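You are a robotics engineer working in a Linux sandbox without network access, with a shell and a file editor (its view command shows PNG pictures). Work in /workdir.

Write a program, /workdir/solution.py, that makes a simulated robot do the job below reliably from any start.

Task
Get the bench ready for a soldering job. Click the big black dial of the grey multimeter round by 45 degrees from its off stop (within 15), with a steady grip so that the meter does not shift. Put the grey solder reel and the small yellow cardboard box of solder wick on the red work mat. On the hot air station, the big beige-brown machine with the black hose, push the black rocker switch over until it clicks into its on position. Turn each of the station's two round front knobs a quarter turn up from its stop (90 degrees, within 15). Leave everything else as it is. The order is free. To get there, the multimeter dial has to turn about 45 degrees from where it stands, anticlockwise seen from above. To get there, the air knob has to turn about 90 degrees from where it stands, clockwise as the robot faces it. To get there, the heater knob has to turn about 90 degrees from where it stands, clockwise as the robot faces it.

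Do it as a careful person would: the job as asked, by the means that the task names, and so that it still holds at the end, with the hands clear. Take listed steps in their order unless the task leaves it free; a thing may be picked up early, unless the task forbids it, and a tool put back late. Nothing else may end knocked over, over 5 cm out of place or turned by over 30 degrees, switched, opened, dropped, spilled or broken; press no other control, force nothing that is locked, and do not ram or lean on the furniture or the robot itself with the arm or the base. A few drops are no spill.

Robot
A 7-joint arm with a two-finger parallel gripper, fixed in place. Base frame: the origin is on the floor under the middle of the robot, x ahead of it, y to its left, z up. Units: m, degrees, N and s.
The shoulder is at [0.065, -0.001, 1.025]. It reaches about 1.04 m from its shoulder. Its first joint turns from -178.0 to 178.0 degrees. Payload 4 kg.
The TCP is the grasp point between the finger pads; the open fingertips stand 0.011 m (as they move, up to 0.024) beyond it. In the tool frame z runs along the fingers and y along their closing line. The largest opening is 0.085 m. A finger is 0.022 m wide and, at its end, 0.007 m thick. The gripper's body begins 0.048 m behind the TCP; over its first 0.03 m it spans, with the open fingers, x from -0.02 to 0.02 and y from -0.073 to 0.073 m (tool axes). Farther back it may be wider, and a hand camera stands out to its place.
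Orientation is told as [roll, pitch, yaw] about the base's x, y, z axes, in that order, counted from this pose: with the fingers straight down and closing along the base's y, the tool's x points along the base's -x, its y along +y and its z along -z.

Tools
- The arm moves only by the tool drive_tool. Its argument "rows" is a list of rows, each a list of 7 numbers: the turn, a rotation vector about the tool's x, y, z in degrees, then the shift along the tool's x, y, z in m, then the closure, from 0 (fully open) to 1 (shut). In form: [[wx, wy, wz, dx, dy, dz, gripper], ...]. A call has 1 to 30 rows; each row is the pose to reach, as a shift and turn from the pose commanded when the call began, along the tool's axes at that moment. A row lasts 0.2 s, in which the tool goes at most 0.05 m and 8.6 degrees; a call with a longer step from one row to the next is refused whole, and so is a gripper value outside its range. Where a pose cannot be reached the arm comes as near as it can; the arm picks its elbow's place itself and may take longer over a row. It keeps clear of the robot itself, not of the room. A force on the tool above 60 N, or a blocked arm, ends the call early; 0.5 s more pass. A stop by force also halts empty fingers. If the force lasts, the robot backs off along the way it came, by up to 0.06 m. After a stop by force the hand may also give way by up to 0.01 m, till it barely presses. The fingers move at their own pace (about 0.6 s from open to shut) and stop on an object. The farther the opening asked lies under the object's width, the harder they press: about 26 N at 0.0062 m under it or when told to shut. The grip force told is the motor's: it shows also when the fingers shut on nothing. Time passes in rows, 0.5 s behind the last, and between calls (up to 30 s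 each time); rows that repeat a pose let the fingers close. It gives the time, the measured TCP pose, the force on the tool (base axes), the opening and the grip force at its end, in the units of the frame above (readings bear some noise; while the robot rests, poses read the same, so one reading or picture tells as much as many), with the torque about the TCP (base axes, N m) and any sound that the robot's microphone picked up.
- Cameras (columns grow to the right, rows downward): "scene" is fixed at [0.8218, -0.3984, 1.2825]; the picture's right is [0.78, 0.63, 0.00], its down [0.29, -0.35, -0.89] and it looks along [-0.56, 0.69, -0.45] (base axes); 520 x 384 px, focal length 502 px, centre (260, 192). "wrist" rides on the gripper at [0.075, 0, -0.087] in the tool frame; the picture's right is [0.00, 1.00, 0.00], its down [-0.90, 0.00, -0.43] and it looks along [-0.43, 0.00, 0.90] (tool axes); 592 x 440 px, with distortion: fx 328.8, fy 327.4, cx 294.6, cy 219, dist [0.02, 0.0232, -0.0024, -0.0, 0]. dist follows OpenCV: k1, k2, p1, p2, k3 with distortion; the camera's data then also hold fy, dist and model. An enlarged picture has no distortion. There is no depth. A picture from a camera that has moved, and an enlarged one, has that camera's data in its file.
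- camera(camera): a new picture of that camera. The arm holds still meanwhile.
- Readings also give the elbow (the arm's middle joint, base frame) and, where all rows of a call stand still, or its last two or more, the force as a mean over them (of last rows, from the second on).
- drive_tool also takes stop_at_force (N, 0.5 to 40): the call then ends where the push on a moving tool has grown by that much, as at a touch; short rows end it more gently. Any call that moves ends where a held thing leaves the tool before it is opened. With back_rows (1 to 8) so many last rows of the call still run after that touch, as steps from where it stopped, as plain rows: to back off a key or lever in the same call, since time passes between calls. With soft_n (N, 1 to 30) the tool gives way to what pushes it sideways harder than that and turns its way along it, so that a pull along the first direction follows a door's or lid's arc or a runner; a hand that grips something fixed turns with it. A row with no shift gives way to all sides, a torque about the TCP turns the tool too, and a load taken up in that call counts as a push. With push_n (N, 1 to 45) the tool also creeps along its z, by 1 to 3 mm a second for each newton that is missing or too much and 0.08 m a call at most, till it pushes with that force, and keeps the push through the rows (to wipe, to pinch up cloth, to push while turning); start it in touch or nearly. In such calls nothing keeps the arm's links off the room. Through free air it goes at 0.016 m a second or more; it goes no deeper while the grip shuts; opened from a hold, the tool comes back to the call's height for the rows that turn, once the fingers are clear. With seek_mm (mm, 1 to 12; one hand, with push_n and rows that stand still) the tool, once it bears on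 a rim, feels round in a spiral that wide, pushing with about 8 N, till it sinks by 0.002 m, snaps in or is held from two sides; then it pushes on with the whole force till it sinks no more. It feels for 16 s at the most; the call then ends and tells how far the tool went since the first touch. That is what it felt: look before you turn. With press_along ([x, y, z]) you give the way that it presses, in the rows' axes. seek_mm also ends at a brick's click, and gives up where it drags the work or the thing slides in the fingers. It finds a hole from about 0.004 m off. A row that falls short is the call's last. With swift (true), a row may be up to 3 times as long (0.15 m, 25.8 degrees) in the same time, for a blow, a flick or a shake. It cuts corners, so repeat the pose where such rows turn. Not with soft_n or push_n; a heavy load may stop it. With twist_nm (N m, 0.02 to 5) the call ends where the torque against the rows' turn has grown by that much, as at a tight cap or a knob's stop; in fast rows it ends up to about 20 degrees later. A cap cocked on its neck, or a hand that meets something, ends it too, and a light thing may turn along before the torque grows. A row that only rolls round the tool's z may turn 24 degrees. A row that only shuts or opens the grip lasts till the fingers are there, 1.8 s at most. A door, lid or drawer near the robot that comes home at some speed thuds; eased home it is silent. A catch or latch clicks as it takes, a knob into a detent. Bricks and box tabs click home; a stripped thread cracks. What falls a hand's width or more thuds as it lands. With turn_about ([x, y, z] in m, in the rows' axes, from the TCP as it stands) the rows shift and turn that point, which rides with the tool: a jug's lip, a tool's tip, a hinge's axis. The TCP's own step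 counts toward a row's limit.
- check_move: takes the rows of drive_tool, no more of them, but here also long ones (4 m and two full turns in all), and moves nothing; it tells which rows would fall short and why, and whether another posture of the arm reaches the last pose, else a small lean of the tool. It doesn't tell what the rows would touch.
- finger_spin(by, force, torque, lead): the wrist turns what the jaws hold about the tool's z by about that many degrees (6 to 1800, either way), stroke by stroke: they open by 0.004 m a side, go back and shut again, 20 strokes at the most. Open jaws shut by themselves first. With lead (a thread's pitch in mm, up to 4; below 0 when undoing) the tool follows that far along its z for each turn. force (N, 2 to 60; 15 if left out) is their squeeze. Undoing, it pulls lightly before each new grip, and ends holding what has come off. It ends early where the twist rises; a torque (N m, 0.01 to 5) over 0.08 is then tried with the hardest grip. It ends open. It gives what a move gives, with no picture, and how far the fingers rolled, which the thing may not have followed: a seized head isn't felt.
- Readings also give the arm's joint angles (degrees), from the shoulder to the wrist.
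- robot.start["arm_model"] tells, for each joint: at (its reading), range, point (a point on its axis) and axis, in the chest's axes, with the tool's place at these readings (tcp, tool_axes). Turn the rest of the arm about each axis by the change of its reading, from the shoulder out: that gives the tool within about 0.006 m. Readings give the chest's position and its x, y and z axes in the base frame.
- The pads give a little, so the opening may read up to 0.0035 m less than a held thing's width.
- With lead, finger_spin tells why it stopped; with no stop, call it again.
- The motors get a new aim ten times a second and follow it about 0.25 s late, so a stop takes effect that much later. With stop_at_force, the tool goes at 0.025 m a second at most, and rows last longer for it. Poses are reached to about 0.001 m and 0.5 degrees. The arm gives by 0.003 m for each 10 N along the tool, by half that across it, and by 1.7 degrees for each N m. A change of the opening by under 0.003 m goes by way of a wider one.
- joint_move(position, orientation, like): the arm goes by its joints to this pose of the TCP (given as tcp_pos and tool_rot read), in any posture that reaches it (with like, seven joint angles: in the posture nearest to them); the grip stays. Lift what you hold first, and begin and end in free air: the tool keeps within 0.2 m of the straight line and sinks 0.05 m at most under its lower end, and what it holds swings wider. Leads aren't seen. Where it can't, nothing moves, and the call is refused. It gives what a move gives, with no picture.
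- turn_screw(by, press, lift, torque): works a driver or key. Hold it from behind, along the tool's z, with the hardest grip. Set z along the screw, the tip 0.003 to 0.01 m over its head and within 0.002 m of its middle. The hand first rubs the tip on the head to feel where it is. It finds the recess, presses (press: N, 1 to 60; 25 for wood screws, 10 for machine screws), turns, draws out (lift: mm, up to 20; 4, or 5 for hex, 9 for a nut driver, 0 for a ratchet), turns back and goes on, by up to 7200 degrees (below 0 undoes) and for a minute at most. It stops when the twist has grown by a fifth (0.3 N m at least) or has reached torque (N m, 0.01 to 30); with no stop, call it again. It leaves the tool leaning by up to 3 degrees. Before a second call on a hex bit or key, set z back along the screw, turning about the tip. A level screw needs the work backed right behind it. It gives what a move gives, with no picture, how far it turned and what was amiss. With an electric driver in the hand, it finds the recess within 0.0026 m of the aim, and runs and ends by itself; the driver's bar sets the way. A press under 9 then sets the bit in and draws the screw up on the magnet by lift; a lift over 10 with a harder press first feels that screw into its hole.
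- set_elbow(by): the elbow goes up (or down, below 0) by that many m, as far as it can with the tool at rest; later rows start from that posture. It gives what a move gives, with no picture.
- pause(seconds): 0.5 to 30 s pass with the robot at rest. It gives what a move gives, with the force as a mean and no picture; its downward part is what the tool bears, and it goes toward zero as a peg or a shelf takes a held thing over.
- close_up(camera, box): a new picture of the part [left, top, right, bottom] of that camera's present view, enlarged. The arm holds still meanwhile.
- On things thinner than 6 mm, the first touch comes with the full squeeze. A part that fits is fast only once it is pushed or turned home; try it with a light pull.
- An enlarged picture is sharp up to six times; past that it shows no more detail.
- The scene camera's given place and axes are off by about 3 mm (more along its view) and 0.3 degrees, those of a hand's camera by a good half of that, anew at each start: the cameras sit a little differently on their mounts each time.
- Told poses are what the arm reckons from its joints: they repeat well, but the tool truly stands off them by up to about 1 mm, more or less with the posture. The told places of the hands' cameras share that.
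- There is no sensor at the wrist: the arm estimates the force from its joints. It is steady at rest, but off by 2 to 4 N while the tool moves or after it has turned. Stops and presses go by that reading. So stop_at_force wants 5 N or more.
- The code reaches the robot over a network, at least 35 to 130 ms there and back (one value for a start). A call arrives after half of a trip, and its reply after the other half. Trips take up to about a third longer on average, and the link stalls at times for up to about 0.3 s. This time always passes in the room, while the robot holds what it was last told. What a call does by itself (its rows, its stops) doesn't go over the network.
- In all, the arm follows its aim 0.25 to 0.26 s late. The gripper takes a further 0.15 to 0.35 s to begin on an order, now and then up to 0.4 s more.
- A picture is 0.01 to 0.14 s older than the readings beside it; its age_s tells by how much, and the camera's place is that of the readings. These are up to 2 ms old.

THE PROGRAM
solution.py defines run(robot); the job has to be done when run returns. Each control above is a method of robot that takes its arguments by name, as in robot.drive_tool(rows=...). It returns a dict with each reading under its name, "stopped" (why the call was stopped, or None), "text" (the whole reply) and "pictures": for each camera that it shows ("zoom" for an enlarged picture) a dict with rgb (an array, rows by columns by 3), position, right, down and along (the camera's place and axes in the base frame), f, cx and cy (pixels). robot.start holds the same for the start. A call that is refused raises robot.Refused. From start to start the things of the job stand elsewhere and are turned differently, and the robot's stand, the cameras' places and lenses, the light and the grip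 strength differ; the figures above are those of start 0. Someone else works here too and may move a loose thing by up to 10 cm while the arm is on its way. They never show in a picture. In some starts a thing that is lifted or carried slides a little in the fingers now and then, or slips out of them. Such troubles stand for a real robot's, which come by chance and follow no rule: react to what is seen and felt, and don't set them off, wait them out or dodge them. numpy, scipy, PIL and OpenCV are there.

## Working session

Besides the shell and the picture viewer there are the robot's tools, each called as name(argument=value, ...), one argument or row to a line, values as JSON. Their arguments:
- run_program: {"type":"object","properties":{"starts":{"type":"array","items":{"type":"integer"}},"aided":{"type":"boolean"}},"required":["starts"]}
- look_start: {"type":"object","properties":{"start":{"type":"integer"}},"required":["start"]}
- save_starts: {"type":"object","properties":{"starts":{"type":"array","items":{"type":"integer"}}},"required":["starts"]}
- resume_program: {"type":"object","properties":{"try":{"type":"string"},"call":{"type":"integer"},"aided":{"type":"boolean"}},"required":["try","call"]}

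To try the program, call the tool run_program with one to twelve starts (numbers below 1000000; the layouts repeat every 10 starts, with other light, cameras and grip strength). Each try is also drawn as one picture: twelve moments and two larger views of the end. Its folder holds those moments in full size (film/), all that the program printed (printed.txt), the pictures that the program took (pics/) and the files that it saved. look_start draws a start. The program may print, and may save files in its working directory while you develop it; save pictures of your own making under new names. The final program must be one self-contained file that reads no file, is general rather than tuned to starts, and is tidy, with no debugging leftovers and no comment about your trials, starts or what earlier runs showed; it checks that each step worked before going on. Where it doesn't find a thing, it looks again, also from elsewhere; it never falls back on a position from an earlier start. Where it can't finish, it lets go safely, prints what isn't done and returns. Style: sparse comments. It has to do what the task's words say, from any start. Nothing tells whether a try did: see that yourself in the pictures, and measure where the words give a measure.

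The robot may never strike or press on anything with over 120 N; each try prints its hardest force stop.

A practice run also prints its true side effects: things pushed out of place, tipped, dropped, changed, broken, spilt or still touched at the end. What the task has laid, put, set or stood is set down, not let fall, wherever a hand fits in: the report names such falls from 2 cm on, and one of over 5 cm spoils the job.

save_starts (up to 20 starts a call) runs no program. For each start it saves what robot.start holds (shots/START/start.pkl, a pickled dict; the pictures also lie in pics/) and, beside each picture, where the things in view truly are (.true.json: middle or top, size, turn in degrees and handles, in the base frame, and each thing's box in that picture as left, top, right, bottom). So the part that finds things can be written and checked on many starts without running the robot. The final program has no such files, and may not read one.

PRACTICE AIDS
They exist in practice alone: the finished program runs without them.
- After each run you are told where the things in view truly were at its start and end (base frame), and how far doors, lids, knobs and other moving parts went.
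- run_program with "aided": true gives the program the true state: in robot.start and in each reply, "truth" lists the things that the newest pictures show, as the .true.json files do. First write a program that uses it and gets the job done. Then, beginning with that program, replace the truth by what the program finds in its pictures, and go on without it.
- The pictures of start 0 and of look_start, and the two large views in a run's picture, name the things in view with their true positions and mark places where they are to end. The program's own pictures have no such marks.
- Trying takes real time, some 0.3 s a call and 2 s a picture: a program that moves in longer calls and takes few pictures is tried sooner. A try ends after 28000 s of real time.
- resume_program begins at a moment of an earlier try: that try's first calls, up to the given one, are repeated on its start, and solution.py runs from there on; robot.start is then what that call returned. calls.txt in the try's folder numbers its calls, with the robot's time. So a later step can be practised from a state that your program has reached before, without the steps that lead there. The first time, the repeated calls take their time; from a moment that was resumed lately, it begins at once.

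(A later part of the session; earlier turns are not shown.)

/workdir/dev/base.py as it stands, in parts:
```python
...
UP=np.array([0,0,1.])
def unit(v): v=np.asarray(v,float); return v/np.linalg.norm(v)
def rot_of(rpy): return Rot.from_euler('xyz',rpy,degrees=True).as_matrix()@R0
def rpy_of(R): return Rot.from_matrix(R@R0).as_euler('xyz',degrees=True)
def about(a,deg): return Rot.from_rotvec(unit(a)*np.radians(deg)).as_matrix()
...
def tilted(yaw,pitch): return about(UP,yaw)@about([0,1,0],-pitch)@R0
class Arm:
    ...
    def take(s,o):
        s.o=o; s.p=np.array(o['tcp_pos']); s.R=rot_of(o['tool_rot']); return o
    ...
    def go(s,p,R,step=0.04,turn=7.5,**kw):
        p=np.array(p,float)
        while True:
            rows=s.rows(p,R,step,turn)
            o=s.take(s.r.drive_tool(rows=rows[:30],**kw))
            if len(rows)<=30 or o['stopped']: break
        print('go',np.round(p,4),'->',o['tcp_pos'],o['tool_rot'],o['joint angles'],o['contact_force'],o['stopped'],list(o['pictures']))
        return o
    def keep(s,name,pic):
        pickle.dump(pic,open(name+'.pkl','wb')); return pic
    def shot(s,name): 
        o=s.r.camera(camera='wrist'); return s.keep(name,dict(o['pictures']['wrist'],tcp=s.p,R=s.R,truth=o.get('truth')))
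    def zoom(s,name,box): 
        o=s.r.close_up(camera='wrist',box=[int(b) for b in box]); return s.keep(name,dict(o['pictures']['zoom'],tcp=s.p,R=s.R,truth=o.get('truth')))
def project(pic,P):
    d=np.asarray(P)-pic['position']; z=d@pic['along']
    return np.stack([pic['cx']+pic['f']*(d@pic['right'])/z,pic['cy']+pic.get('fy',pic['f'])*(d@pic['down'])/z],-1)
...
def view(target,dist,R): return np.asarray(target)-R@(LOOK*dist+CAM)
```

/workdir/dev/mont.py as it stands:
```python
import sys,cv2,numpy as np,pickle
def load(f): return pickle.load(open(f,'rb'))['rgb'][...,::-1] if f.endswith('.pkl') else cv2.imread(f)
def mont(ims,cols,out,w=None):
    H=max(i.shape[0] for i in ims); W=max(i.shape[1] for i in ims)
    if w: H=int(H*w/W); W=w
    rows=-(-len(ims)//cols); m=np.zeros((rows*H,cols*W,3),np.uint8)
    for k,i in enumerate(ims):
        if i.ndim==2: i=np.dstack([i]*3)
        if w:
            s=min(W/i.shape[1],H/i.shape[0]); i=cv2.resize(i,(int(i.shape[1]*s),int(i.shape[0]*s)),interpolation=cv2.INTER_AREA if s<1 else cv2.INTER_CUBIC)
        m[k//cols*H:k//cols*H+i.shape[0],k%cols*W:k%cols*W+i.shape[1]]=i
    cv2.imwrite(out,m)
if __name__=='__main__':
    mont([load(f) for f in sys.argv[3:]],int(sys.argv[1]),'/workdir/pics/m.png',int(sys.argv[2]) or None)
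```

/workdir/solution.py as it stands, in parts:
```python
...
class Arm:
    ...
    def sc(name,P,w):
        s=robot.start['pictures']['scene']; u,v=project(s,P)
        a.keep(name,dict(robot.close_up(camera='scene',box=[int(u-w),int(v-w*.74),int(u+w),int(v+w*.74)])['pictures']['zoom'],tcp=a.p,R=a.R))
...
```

View /workdir/pics/m1.png

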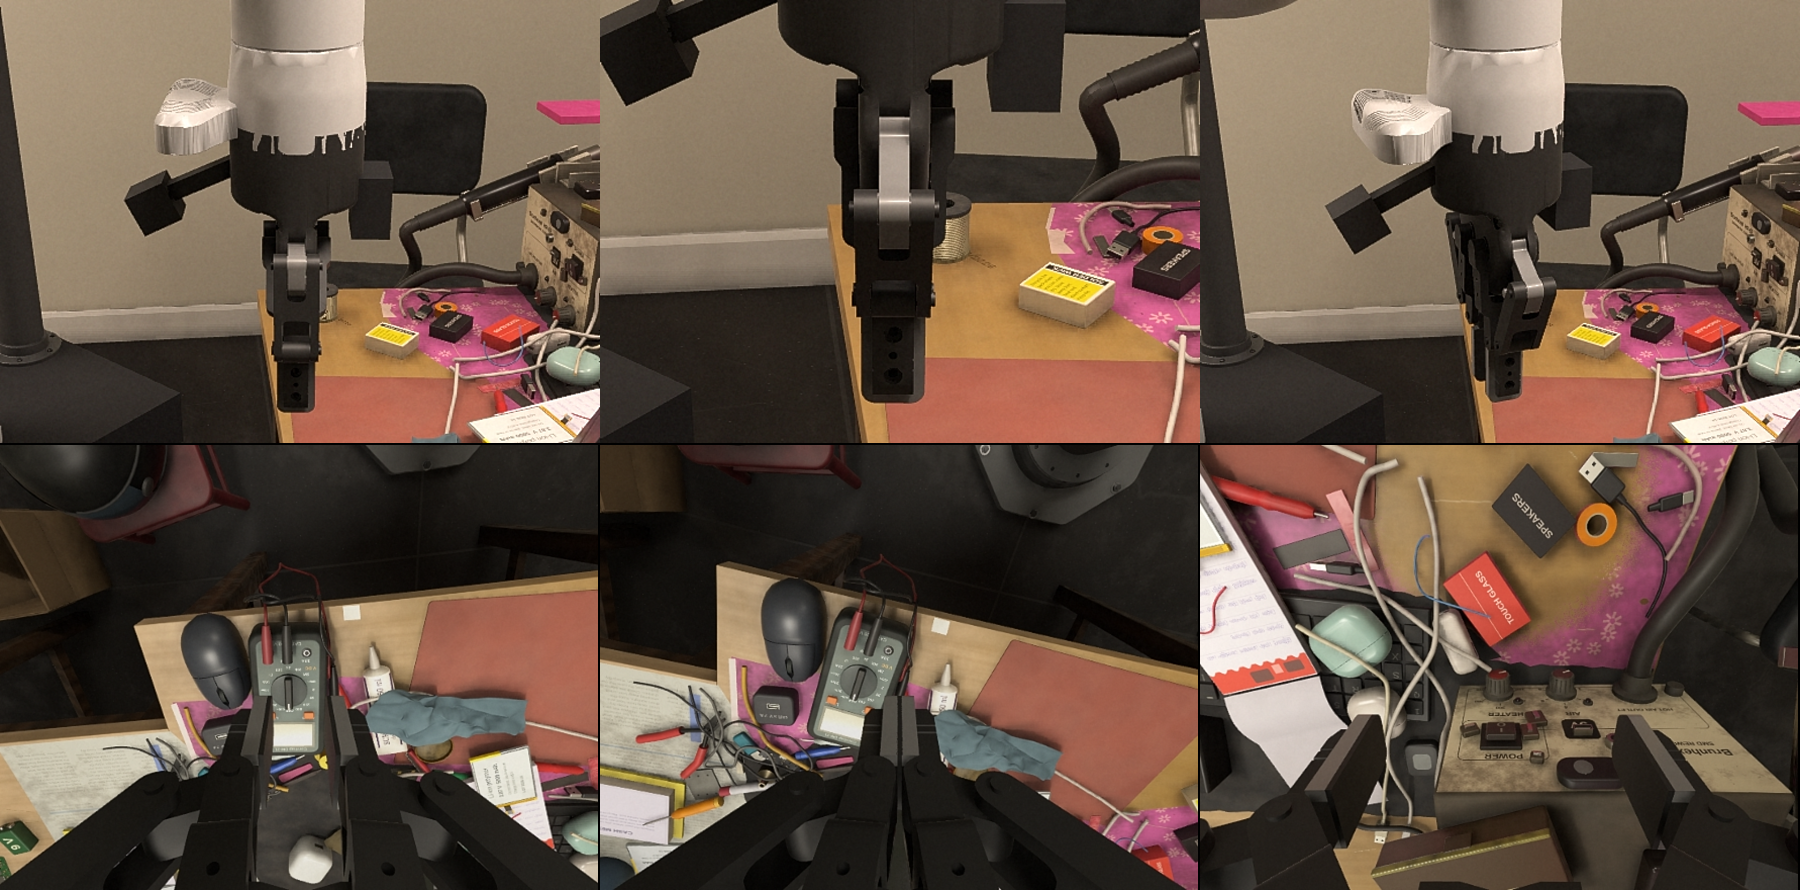

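View /workdir/pics/m.png

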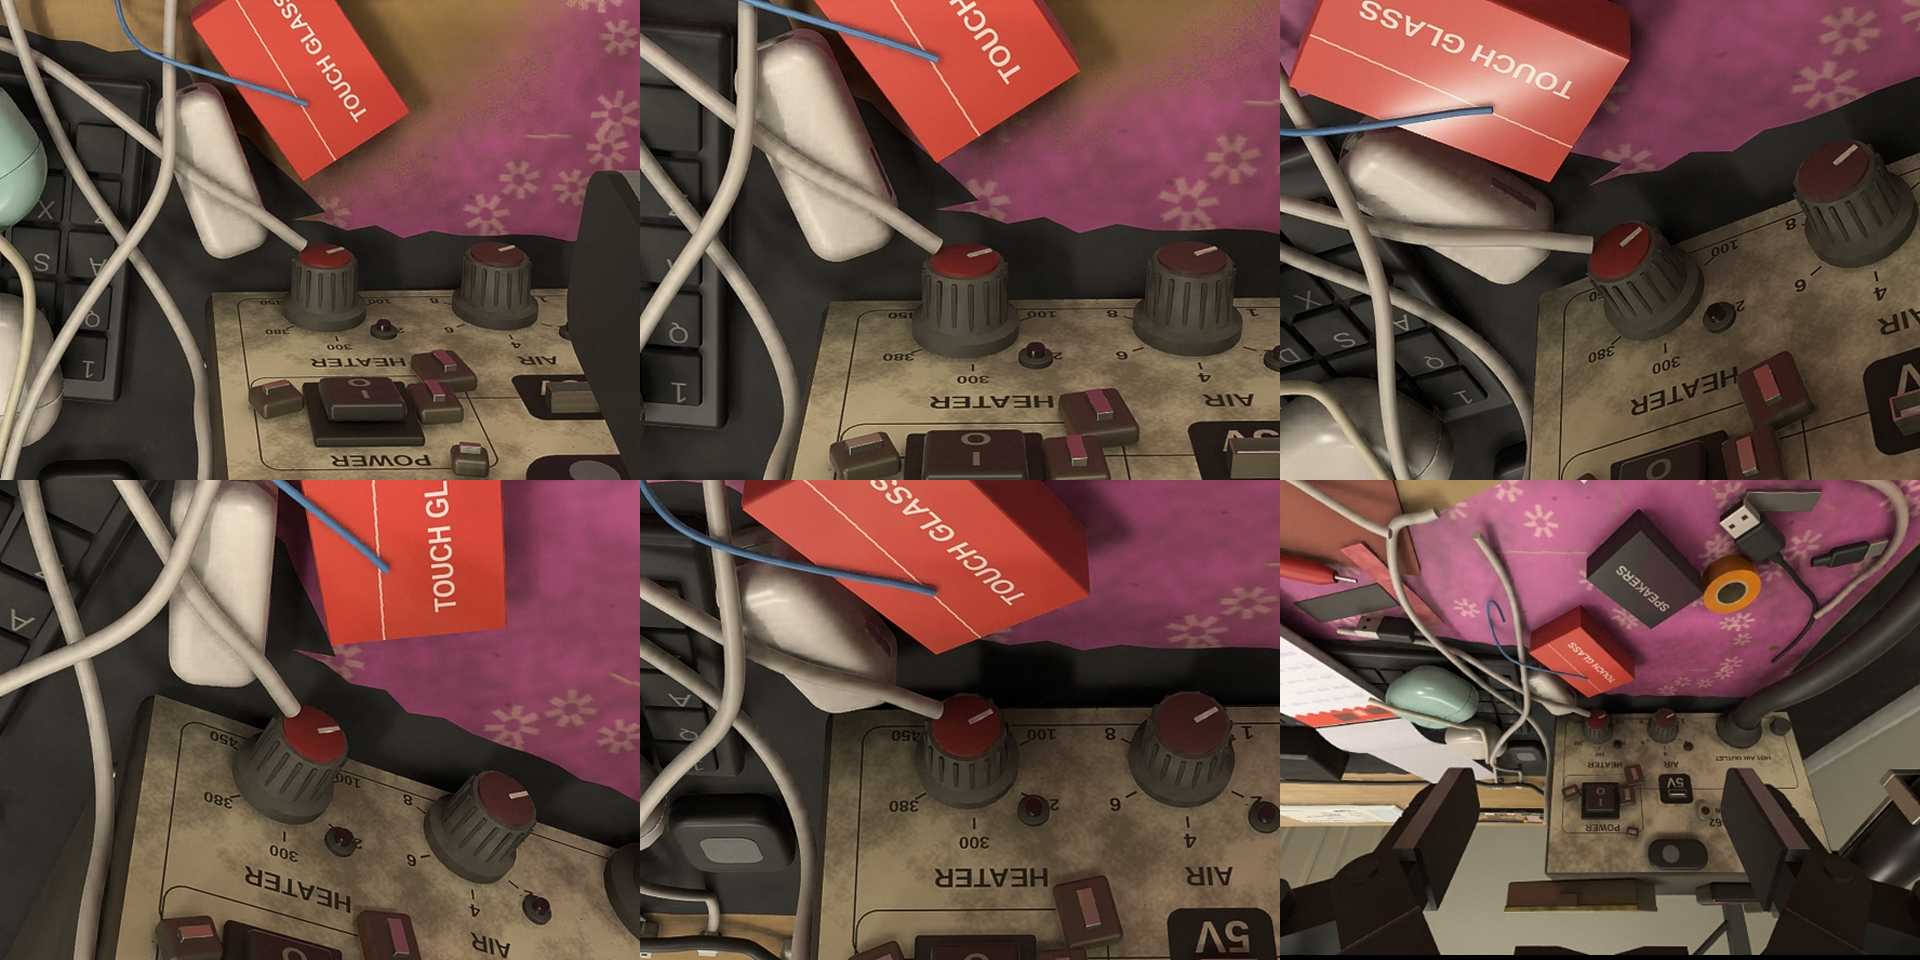

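```bash
cd /workdir; cat > dev/meas.py <<'E'
import sys; sys.path.insert(0,'dev')
from base import *
from mont import mont
L=lambda f:pickle.load(open(f,'rb'))
def ray(p,u,v): return unit(p['along']+p['right']*(u-p['cx'])/p['f']+p['down']*(v-p['cy'])/p.get('fy',p['f']))
def tri(obs):
    A=np.zeros((3,3));b=np.zeros(3)
    for p,u,v in obs:
        d=ray(p,u,v);M=np.eye(3)-np.outer(d,d);A+=M;b+=M@p['position']
    X=np.linalg.solve(A,b); return X,[np.round(project(p,X)-[u,v],1) for p,u,v in obs]
K=[L(f'runs/003_start0/kz{i}.pkl') for i in range(5)]
s=592/640
def px(i,x,y): return K[i],(x-(i%3)*640)*s,(y-(i//3)*480)*s
H,e=tri([px(0,324,256),px(1,966,260),px(2,1622,251),px(3,314,733),px(4,973,721)]);print(H,e)
A,e=tri([px(0,496,254),px(1,1193,258),px(2,1835,167),px(3,503,801),px(4,1196,719)]);print(A,e)
r=unit((H-A)*[1,1,0]); n=np.cross(UP,r); print(np.linalg.norm(H-A),np.degrees(np.arctan2(n[1],n[0])))
n=about(UP,48.6)[:,0]; r=np.cross(n,UP)
def st(X): return np.round(np.array([(X-H)@r,-(X-H)@n,X[2]-H[2]])*1000,1)
for name,o in dict(tick=[px(0,316,339),px(1,965,368),px(2,1666,352),px(3,284,838),px(4,974,826)],
  O=[px(0,360,385),px(1,976,440),px(2,1658,469)],I=[px(0,360,401),px(1,976,458)],cable=[px(0,304,247),px(1,939,249),px(2,1592,244),px(3,296,712),px(4,941,712)],
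  led=[px(0,383,323),px(1,1037,348),px(2,1717,312),px(3,344,836),px(4,1033,806)]).items():
    X,e=tri(o); print(name,st(X),e)
def rect(p,O,ex,ey,w,h,res):
    g=np.mgrid[-h/2:h/2:res,-w/2:w/2:res]; P=O+g[1][...,None]*ex+g[0][...,None]*ey
    uv=project(p,P).astype(np.float32); im=cv2.remap(p['rgb'],uv[...,0],uv[...,1],cv2.INTER_CUBIC)[...,::-1].copy()
    im=(255*(im/255.)**0.7).astype(np.uint8)
    for k in range(0,im.shape[1],50): im[::3,k]=(0,255,0)
    for k in range(0,im.shape[0],50): im[k,::3]=(0,255,0)
    return im
D=L('runs/002_start0/dialzz.pkl')
ims=[rect(L('runs/002_start0/heat.pkl'),H,r,-UP,.05,.05,1e-4),rect(L('runs/002_start0/heat.pkl'),H+.018*n,r,-UP,.05,.05,1e-4),rect(L('runs/002_start0/sw.pkl'),H+.010*n+.059*UP,r,-UP,.05,.05,1e-4),
 rect(K[0],H,r,-n,.05,.05,1e-4),rect(K[1],H,r,-n,.05,.05,1e-4),rect(D,np.array([.577,.047,.808]),about(UP,40)[:,0],-about(UP,40)[:,1],.05,.05,1e-4)]
mont(ims,3,'pics/m.png')
E
python3 dev/meas.py
```

```text
[0.43363741 0.57600906 0.78058211] [array([2.1, 1.5]), array([1.4, 0.1]), array([-0.2, -3.3]), array([ 0.3, -0.8]), array([-5. ,  2.1])]
[0.39361793 0.61082304 0.78057893] [array([1.5, 1.9]), array([0.5, 0.3]), array([ 0. , -0.5]), array([ 1.9, -3.7]), array([-3.1,  2.1])]
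0.05304311519814634 48.9791419210606
tick [  0.4 -19.   17.5] [array([14.5,  2.5]), array([1.2, 0.9]), array([-6.5, -0.7]), array([-6.5, -2.6]), array([-6.7, -1.2])]
O [ -1.5 -12.2  54.6] [array([-0.6, -0. ]), array([ 0.5, -0.6]), array([0.4, 0.5])]
I [ -1.5 -16.1  55.7] [array([-0.4, -0.5]), array([0.5, 0.7])]
cable [ 6.5  2.6 -1.6] [array([0.9, 0.6]), array([ 1. , -1.8]), array([0.3, 0.8]), array([-1.3, -0.3]), array([-0.9,  0. ])]
led [-15.8 -15.4  14.4] [array([1.1, 2.1]), array([-0.3,  0. ]), array([-2.5, -1.2]), array([ 0.6, -0.6]), array([0.4, 0.1])]
```

View /workdir/pics/m.png

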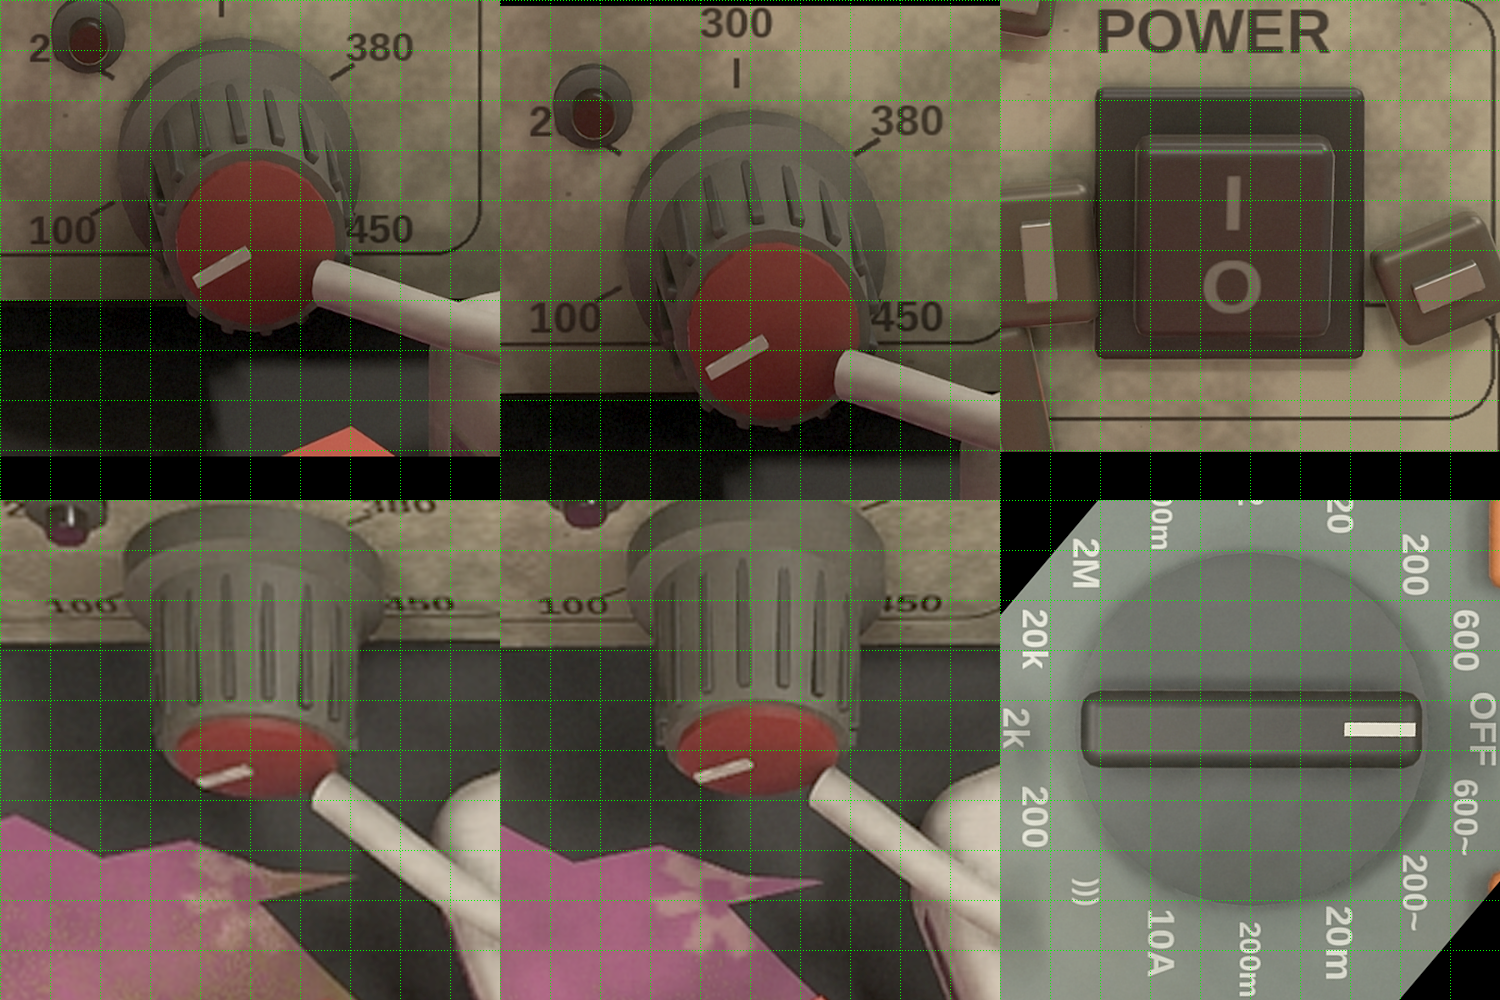

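```bash
cd /workdir; cat > dev/fing.py <<'E'
import sys; sys.path.insert(0,'dev')
from base import *
from mont import mont
ims=[]
for s in range(20):
    d=pickle.load(open(f'shots/{s}/start.pkl','rb')); p=d['pictures']['wrist']; R=rot_of(d['tool_rot'])
    print(s,np.round(R.T@(p['position']-d['tcp_pos']),4),np.round(R.T@p['along'],4),np.round(R.T@p['right'],4),p['f'],p['fy'],p['cx'],p['cy'],p['dist'],d['opening'])
    if s in(0,3,4,7,9,10):
        im=(255*(p['rgb'][...,::-1]/255.)**0.6).astype(np.uint8)
        ims.append(cv2.resize(np.hstack([im[250:400,90:200],im[250:400,395:505]]),None,fx=3,fy=3,interpolation=cv2.INTER_CUBIC))
mont(ims,3,'pics/m.png')
E
python3 dev/fing.py
```

```text
0 [ 0.0747  0.0004 -0.0863] [-0.4287  0.0012  0.9034] [ 1.3e-03  1.0e+00 -9.0e-04] 328.8 327.4 294.6 219.0 [ 0.02    0.0232 -0.0024 -0.      0.    ] 0.0853
1 [ 0.0753  0.0009 -0.0859] [-0.4303  0.0021  0.9026] [ 0.0011  1.     -0.0019] 328.8 327.4 294.6 219.0 [ 0.02    0.0232 -0.0024 -0.      0.    ] 0.0853
2 [ 0.074  -0.0001 -0.0859] [-0.4292 -0.0012  0.9033] [-9.e-04  1.e+00  8.e-04] 328.8 327.4 294.6 219.0 [ 0.02    0.0232 -0.0024 -0.      0.    ] 0.0851
3 [ 0.0743 -0.     -0.0863] [-0.4303 -0.001   0.9027] [-1.4e-03  1.0e+00  3.0e-04] 328.8 327.4 294.6 219.0 [ 0.02    0.0232 -0.0024 -0.      0.    ] 0.0851
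4 [ 0.0747 -0.0008 -0.0859] [-4.313e-01  9.000e-04  9.022e-01] [-0.     1.    -0.001] 328.8 327.4 294.6 219.0 [ 0.02    0.0232 -0.0024 -0.      0.    ] 0.0851
5 [ 0.076   0.0005 -0.0861] [-4.314e-01  3.000e-04  9.022e-01] [-2.e-04  1.e+00 -5.e-04] 328.8 327.4 294.6 219.0 [ 0.02    0.0232 -0.0024 -0.      0.    ] 0.0852
6 [ 0.0752 -0.0006 -0.0862] [-0.4306  0.0018  0.9025] [ 2.0e-04  1.0e+00 -1.8e-03] 328.8 327.4 294.6 219.0 [ 0.02    0.0232 -0.0024 -0.      0.    ] 0.0853
7 [ 0.0744 -0.0005 -0.086 ] [-4.301e-01 -8.000e-04  9.028e-01] [2.e-04 1.e+00 1.e-03] 328.8 327.4 294.6 219.0 [ 0.02    0.0232 -0.0024 -0.      0.    ] 0.0851
8 [ 0.0742  0.0005 -0.086 ] [-0.4284  0.0022  0.9036] [ 0.0016  1.     -0.0017] 328.8 327.4 294.6 219.0 [ 0.02    0.0232 -0.0024 -0.      0.    ] 0.0853
9 [ 0.0748  0.0009 -0.0863] [-4.310e-01  5.000e-04  9.024e-01] [-0.001   1.     -0.0011] 328.8 327.4 294.6 219.0 [ 0.02    0.0232 -0.0024 -0.      0.    ] 0.0853
10 [ 0.0752 -0.001  -0.0861] [-0.432   0.0015  0.9019] [-6.e-04  1.e+00 -2.e-03] 328.8 327.4 294.6 219.0 [ 0.02    0.0232 -0.0024 -0.      0.    ] 0.0852
11 [ 0.0747  0.0008 -0.086 ] [-4.295e-01 -6.000e-04  9.031e-01] [8.0e-04 1.0e+00 1.2e-03] 328.8 327.4 294.6 219.0 [ 0.02    0.0232 -0.0024 -0.      0.    ] 0.0853
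12 [ 0.0743  0.0006 -0.0862] [-4.298e-01 -3.000e-04  9.030e-01] [1.1e-03 1.0e+00 8.0e-04] 328.8 327.4 294.6 219.0 [ 0.02    0.0232 -0.0024 -0.      0.    ] 0.0853
13 [ 0.0747 -0.0007 -0.0863] [-4.299e-01 -6.000e-04  9.029e-01] [-6.e-04  1.e+00  6.e-04] 328.8 327.4 294.6 219.0 [ 0.02    0.0232 -0.0024 -0.      0.    ] 0.0851
14 [ 0.0745  0.0003 -0.0865] [-0.4292  0.0013  0.9032] [ 0.      1.     -0.0014] 328.8 327.4 294.6 219.0 [ 0.02    0.0232 -0.0024 -0.      0.    ] 0.0853
15 [ 0.0741 -0.0001 -0.0858] [-4.309e-01  8.000e-04  9.024e-01] [ 1.e-04  1.e+00 -8.e-04] 328.8 327.4 294.6 219.0 [ 0.02    0.0232 -0.0024 -0.      0.    ] 0.0852
16 [ 0.0753 -0.0009 -0.0861] [-0.4312  0.      0.9023] [-4.e-04  1.e+00 -2.e-04] 328.8 327.4 294.6 219.0 [ 0.02    0.0232 -0.0024 -0.      0.    ] 0.0853
17 [ 0.0744 -0.0005 -0.0861] [-0.4308  0.0019  0.9024] [-7.0e-04  1.0e+00 -2.4e-03] 328.8 327.4 294.6 219.0 [ 0.02    0.0232 -0.0024 -0.      0.    ] 0.0851
18 [ 0.0758  0.0005 -0.086 ] [-0.4294  0.      0.9031] [-6.e-04  1.e+00 -3.e-04] 328.8 327.4 294.6 219.0 [ 0.02    0.0232 -0.0024 -0.      0.    ] 0.0853
19 [ 0.0749 -0.0006 -0.0863] [-4.308e-01  1.000e-04  9.025e-01] [1.e-03 1.e+00 4.e-04] 328.8 327.4 294.6 219.0 [ 0.02    0.0232 -0.0024 -0.      0.    ] 0.0851
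```

View /workdir/pics/m.png

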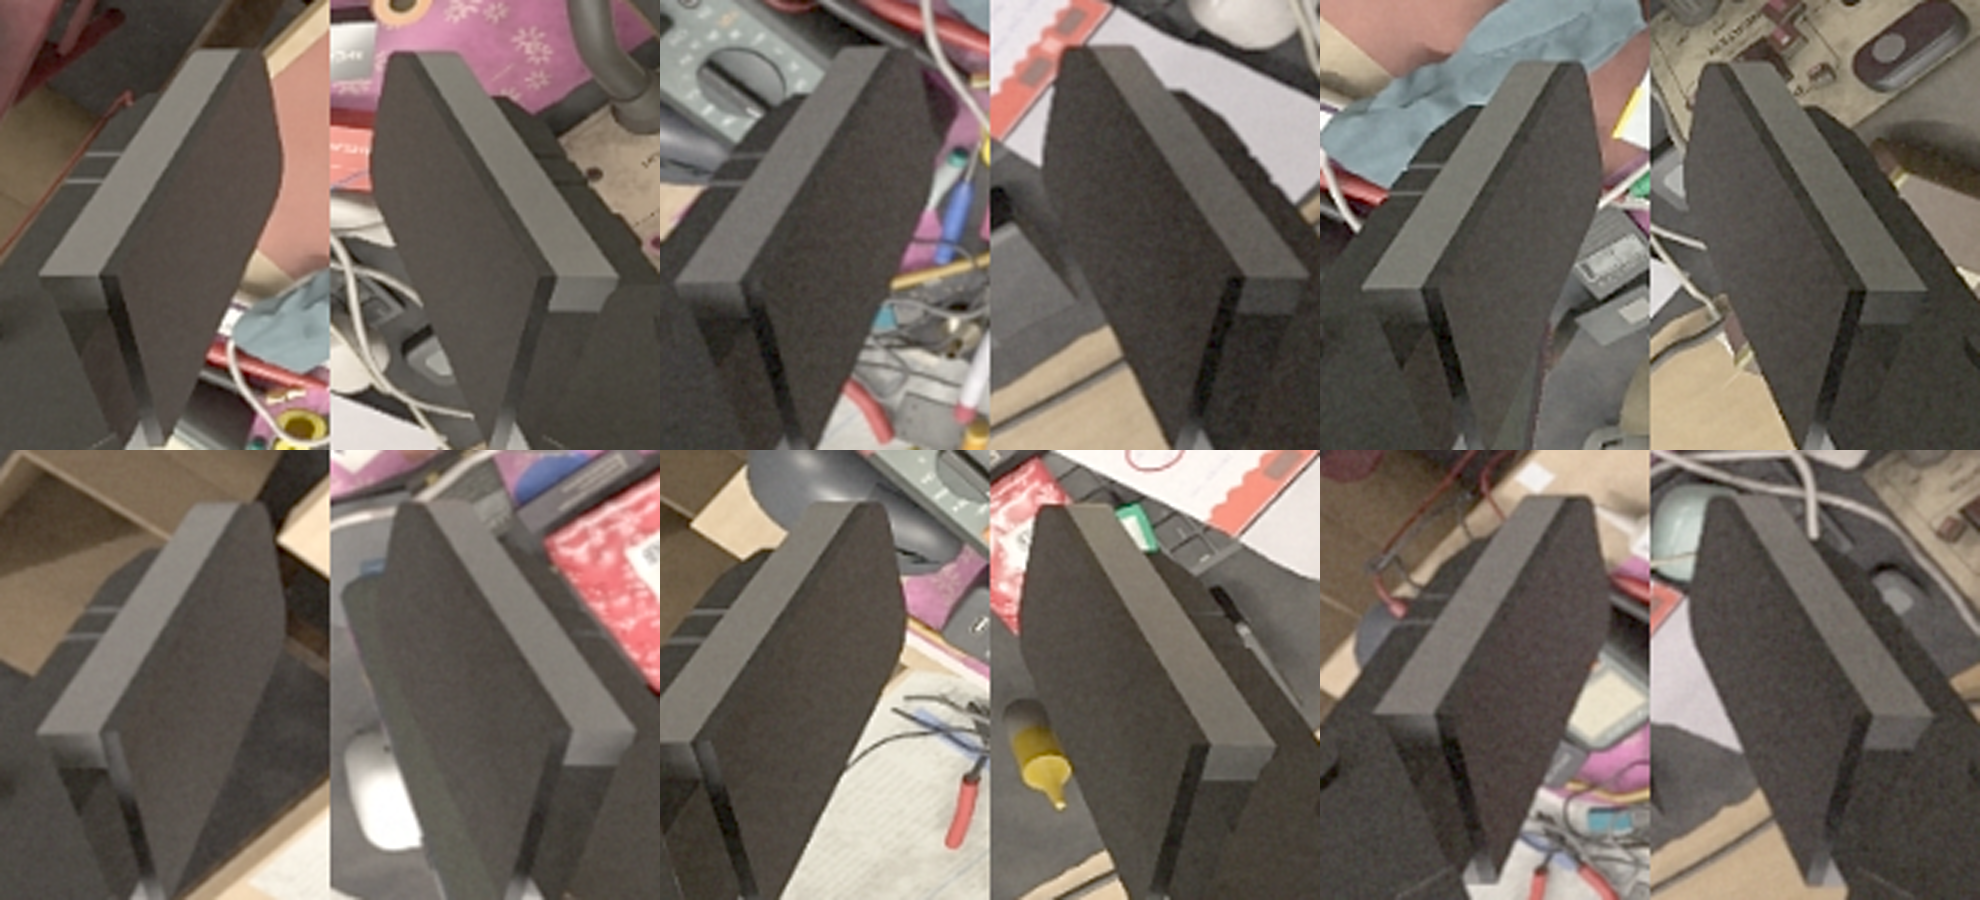

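```bash
cd /workdir; python3 - <<'E'
import sys,glob; sys.path.insert(0,'dev')
from base import *
for f in sorted(glob.glob('runs/00[23]*/*.pkl')):
    p=pickle.load(open(f,'rb'))
    if 'g_' in f or 'dist' not in p: continue
    R=p['R']; print(f,np.round(R.T@(p['position']-p['tcp']),4),np.round(R.T@p['along'],4),np.round(R.T@p['right'],4))
E
```

```text
runs/002_start0/dial.pkl [ 0.0745  0.0011 -0.0862] [-4.299e-01 -9.000e-04  9.029e-01] [0.0019 1.     0.0018]
runs/002_start0/over.pkl [ 0.0741  0.0008 -0.0869] [-4.293e-01 -7.000e-04  9.032e-01] [-6.e-04  1.e+00  4.e-04]
runs/002_start0/st.pkl [ 0.075   0.0004 -0.0862] [-4.309e-01  7.000e-04  9.024e-01] [ 3.e-04  1.e+00 -7.e-04]
runs/002_start0/st2.pkl [ 0.0757  0.0007 -0.086 ] [-4.305e-01  7.000e-04  9.026e-01] [-3.e-04  1.e+00 -9.e-04]
runs/003_start0/k0.pkl [ 0.0742  0.0003 -0.0865] [-0.4289  0.0011  0.9034] [ 1.e-03  1.e+00 -7.e-04]
runs/003_start0/k1.pkl [ 0.0747  0.0001 -0.0856] [-0.4292  0.0024  0.9032] [ 0.0011  1.     -0.0021]
runs/003_start0/k2.pkl [ 0.0749  0.0002 -0.0859] [-0.4297  0.002   0.9029] [ 0.0018  0.9999 -0.0013]
runs/003_start0/k3.pkl [ 0.075  -0.0004 -0.0858] [-0.4303  0.0011  0.9027] [-3.0e-04  1.0e+00 -1.4e-03]
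runs/003_start0/k4.pkl [ 0.075   0.0008 -0.086 ] [-0.4296  0.003   0.903 ] [ 0.0017  1.     -0.0024]
runs/003_start0/w100.pkl [ 0.0744  0.0002 -0.0862] [-0.4289  0.0013  0.9033] [ 4.0e-04  1.0e+00 -1.3e-03]
runs/003_start0/w75.pkl [ 0.0745  0.0004 -0.0863] [-0.4291  0.0015  0.9033] [ 6.0e-04  1.0e+00 -1.5e-03]
```

```bash
cd /workdir; cat >> dev/base.py <<'E'
def tipz(w): return 0.024-0.0572+np.sqrt(0.0572**2-(w/2-0.0053)**2)
def brief(tag,o):
    extra=[l for l in o['text'].split('\n') if not l.startswith(('t:','tcp_pos','tool_rot','contact_force','torque','opening','grip_force','joint angles','elbow','chest','joints allow'))]
    print(tag,o['t'],o['tcp_pos'],o['tool_rot'],'J',o['joint angles'],'F',o['contact_force'],'T',o['torque'],'w',o['opening'],o['grip_force'],extra)
def _go(s,p,R,step=0.04,turn=7.5,**kw):
    p=np.array(p,float)
    while True:
        rows=s.rows(p,R,step,turn)
        o=s.take(s.r.drive_tool(rows=rows[:30],**kw))
        if len(rows)<=30 or o['stopped']: break
    brief('go err %s'%np.round((s.p-p)*1000,1),o)
    return o
Arm.go=_go
def _grip(s,w):
    s.g=float(np.clip(1-w/0.0853,0,1)); o=s.take(s.r.drive_tool(rows=[[0,0,0,0,0,0,s.g]])); brief('grip',o); return o
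Arm.grip=_grip
def _swing(s,c,axis,deg,per=4,**kw):
    n=int(np.ceil(abs(deg)/per)); rows=[]
    for k in range(1,n+1):
        Q=about(axis,deg*k/n); rows.append([*map(float,s.R.T@unit(axis)*deg*k/n),*map(float,s.R.T@(Q@(s.p-c)+c-s.p)),s.g])
    o=s.take(s.r.drive_tool(rows=rows,**kw)); brief('swing',o); return o
Arm.swing=_swing
def _sc(a,name,P,w):
    s=a.r.start['pictures']['scene']; u,v=project(s,P)
    u=np.clip(u,w,520-w); v=np.clip(v,w,384-w)
    a.keep(name,dict(a.r.close_up(camera='scene',box=[int(u-w),int(v-w*.74),int(u+w),int(v+w*.74)])['pictures']['zoom'],tcp=a.p,R=a.R))
Arm.sc=_sc
def _jm(a,p,R,like):
    o=a.take(a.r.joint_move(position=[float(x) for x in p],orientation=[float(x) for x in rpy_of(R)],like=like)); brief('jm',o)
Arm.jm=_jm
E
cat > dev/ex3.py <<'E'
def run(robot):
    a=Arm(robot)
    n=about(UP,48.6)[:,0]; r=np.cross(n,UP)
    heat=np.array([0.4483,0.5888,0.784]); air=heat-0.0535*r
    def now(tag):
        o=robot.camera(camera='wrist'); print(tag,[(t['name'],t.get('now'),t['centre']) for t in o['truth'] if any(k in t['name'] for k in('knob','switch','charger','white cable'))])
        a.keep(tag,dict(o['pictures']['wrist'],tcp=a.p,R=a.R))
    R=tilted(48.6,37)
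    a.jm(heat-0.15*n+0.22*UP,R,[30,35,-40,90,50,45,140])
    for name,c,p0,p1,k in(('air',air,-15,15,3),('heat',heat,-35,-12.5,4)):
        tip=c-0.016*n-0.002*UP
        tcp=tip-R[:,2]*0.0238
        Q=about(n,p0); P0=Q@(tcp-c)+c; Ra=Q@R
        a.grip(0.028)
        a.go(P0-0.06*Ra[:,2],Ra)
        a.go(P0-0.02*Ra[:,2],Ra); a.go(P0-0.02*Ra[:,2],Ra); now(name+'_pre')
        a.go(P0,Ra,step=0.004,stop_at_force=8)
        a.sc(name+'_sc',P0+[0,0,0.03],70); now(name+'_in')
        for i in range(k):
            a.grip(0.0)
            a.swing(c,n,p1-p0)
            if i==0: a.sc(name+'_sc2',P0+[0,0,0.03],70)
            a.grip(0.028)
            now(name+str(i))
            if i<k-1: a.swing(c,n,p0-p1); a.go(P0,Ra)
        a.go(a.p-0.07*a.R[:,2],a.R)
    a.grip(0)
    R=tilted(48.6,45)
    spot=heat-0.0015*r+(0.059+0.006)*UP-0.010*n
    tcp=spot-R[:,2]*0.024+R[:,0]*0.010
    a.go(tcp-0.05*n,R); p=a.shot('sw0'); u,v=project(p,spot); a.zoom('sw0z',[u-50,v-37,u+50,v+37])
    a.go(tcp-0.01*n,R); a.go(tcp-0.01*n,R)
    a.go(tcp+0.008*n,R,step=0.001,stop_at_force=8); now('sw'); a.sc('sw_sc',tcp,50)
    a.go(tcp-0.05*n,R)
    R=tilted(48.6,45); k=heat+0.03*UP-0.025*r
    a.grip(0.085); a.go(view(k,0.24,R),R);  p=a.shot('end'); u,v=project(p,k); a.zoom('endz',[u-100,v-75,u+100,v+75])
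E
cat dev/base.py dev/ex3.py > solution.py
```

```text
(no output)
```

run_program(
  starts=[10],
  aided=true,
)

```text
start 10: the program ran to its end; ended at 82 s after 73 calls; force stops 0; side effects: none; picture: runs/004_start10/film.png
truly, at the start (base frame, m): multimeter dial middle [0.577, 0.047, 0.801], turned to 0.0 degrees (shut 0.0, open 225.0); solder reel middle [0.19, 0.438, 0.778], turned -17.0 degrees; red work mat top [0.396, 0.242, 0.762], turned -45.0 degrees; yellow solder wick box middle [0.303, 0.424, 0.769], turned 94.0 degrees; hot air station power switch middle [0.443, 0.586, 0.843], turned to -11.0 degrees (shut -11.0, open 11.0); air knob middle [0.402, 0.617, 0.784], turned to 0.0 degrees (shut 0.0, open 240.0); heater knob middle [0.443, 0.582, 0.784], turned to 0.0 degrees (shut 0.0, open 240.0); red rubber work mat middle [0.427, 0.265, 0.761], turned -45.0 degrees; black spares box middle [0.337, 0.501, 0.768], turned -85.0 degrees
truly, at the end (base frame, m): multimeter dial middle [0.577, 0.047, 0.801], turned to 0.0 degrees (shut 0.0, open 225.0); solder reel middle [0.19, 0.438, 0.778], turned -17.0 degrees; red work mat top [0.396, 0.242, 0.762], turned -45.0 degrees; yellow solder wick box middle [0.303, 0.424, 0.769], turned 94.0 degrees; hot air station power switch middle [0.443, 0.586, 0.844], turned to 11.0 degrees (shut -11.0, open 11.0); air knob middle [0.403, 0.617, 0.784], turned to 90.0 degrees (shut 0.0, open 240.0); heater knob middle [0.443, 0.582, 0.784], turned to 90.3 degrees (shut 0.0, open 240.0); black spares box middle [0.337, 0.501, 0.768], turned -85.0 degrees; red spares box middle [0.402, 0.525, 0.769], turned -97.0 degrees; heat tape roll middle [0.308, 0.536, 0.766],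 turned -45.0 degrees; thin blue wire middle [0.42, 0.487, 0.773]; black USB plug middle [0.288, 0.519, 0.765], turned 100.0 degrees; steel shim middle [0.275, 0.512, 0.761], turned -44.0 degrees; white car charger middle [0.448, 0.533, 0.77], turned -113.0 degrees; short black cable middle [0.289, 0.586, 0.762]; short white cable middle [0.462, 0.488, 0.772]
truly, parts that move: multimeter dial turns from 0 (shut) to 225 (open) degrees: 0 at the start, 0 to 0 on the way, 0 at the end; hot air station power switch turns from -11 (shut) to 11 (open) degrees: -11 at the start, -11 to 11 on the way, 11 at the end; air knob turns from 0 (shut) to 240 (open) degrees: 0 at the start, 0 to 90.1 on the way, 90 at the end; heater knob turns from 0 (shut) to 240 (open) degrees: 0 at the start, 0 to 90.3 on the way, 90.3 at the end; mint earbud case lid turns from 0 (shut) to 100 (open) degrees: -0 at the start, -0 to -0 on the way, -0 at the end
 air station power switch', -11.0, [0.443, 0.586, 0.843]), ('air knob', 90.0, [0.403, 0.617, 0.784]), ('heater knob', 90.3, [0.443, 0.582, 0.784]), ('white car charger', None, [0.448, 0.533, 0.77]), ('long white cable', None, [0.508, 0.563, 0.802]), ('short white cable', None, [0.463, 0.488, 0.772]), ('pale white cable', None, [0.513, 0.546, 0.779])]
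go err [0.2 0.3 0.1] 68.3 [0.3885, 0.5443, 0.8547] [-15.5, -36.2, 58.1] J [100.9, 50.4, 51.7, 102.5, 115.1, -14.5, 39.9] F [0.7, -0.9, 1.3] T [0.01, 0.16, 0.1] w 0.0283 0.1 []
grip 69.6 [0.3881, 0.5441, 0.8547] [-15.6, -36.2, 58.2] J [101.0, 50.5, 51.8, 102.5, 115.1, -14.5, 39.8] F [0.4, -0.5, 1.6] T [-0.06, -0.05, 0.04] w 0.0 21.3 ['mean force: [0.91, -0.51, 1.42]']
go err [ 0.7 -0.3  0.7] 71.7 [0.3923, 0.5265, 0.8596] [-0.2, -45.3, 48.8] J [53.9, 39.2, -12.5, 113.6, 136.3, 23.8, 36.4] F [2.5, -0.5, 1.6] T [-0.06, 0.27, 0.11] w 0.0 21.5 []
go err [-0.3  0.7 -1.4] 72.8 [0.4177, 0.5575, 0.8575] [0.2, -44.7, 48.4] J [56.4, 41.6, -7.5, 105.6, 131.2, 17.2, 41.3] F [2.2, -2.3, 1.3] T [0.14, 0.22, 0.27] w 0.0 22.0 []
go err [-0.  -0.7  0.2] 73.6 [0.418, 0.5561, 0.8591] [0.1, -44.8, 48.4] J [56.2, 41.4, -7.6, 105.8, 131.3, 17.4, 41.2] F [1.1, -1.1, 1.6] T [-0.03, 0.06, 0.19] w 0.0 21.4 []
go err [-3.5 -3.8  1.2] 78.0 [0.4265, 0.5665, 0.8601] [-0.2, -45.2, 48.6] J [57.1, 42.3, -6.1, 103.5, 129.9, 16.3, 42.6] F [-0.1, -1.2, -0.6] T [0.12, 0.1, -0.05] w 0.0 21.6 ['heard: click', "stopped in row 18: the force on the tool changed by as much as was asked; the commanded pose now lies on the row's line, as far along as the tool got"]
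sw [('hot air station power switch', 11.0, [0.443, 0.586, 0.844]), ('air knob', 90.0, [0.403, 0.617, 0.784]), ('heater knob', 90.3, [0.443, 0.582, 0.784]), ('white car charger', None, [0.448, 0.533, 0.77]), ('long white cable', None, [0.508, 0.563, 0.802]), ('pale white cable', None, [0.513, 0.546, 0.779]), ('short white cable', None, [0.462, 0.488, 0.772])]
go err [ 0.3  0.5 -0.3] 79.3 [0.3919, 0.5273, 0.8586] [0.2, -45.0, 48.3] J [53.4, 39.4, -13.2, 113.3, 135.2, 23.8, 37.3] F [0.9, 0.1, -0.4] T [-0.04, 0.05, -0.06] w 0.0 21.6 []
grip 80.9 [0.3922, 0.5265, 0.8581] [0.2, -44.9, 48.5] J [53.2, 39.4, -13.3, 113.3, 135.4, 23.6, 37.5] F [-0.1, -0.1, -0.7] T [0.11, 0.09, 0.02] w 0.0852 0.0 ['mean force: [0.14, -0.2, -0.14]']
go err [-0.8  0.3 -0.4] 81.9 [0.3549, 0.5218, 0.8851] [0.2, -44.9, 48.5] J [59.1, 34.0, -10.9, 116.4, 127.3, 22.8, 40.6] F [1.6, -0.8, 0.4] T [0.19, 0.22, 0.17] w 0.0852 0.0 []
```

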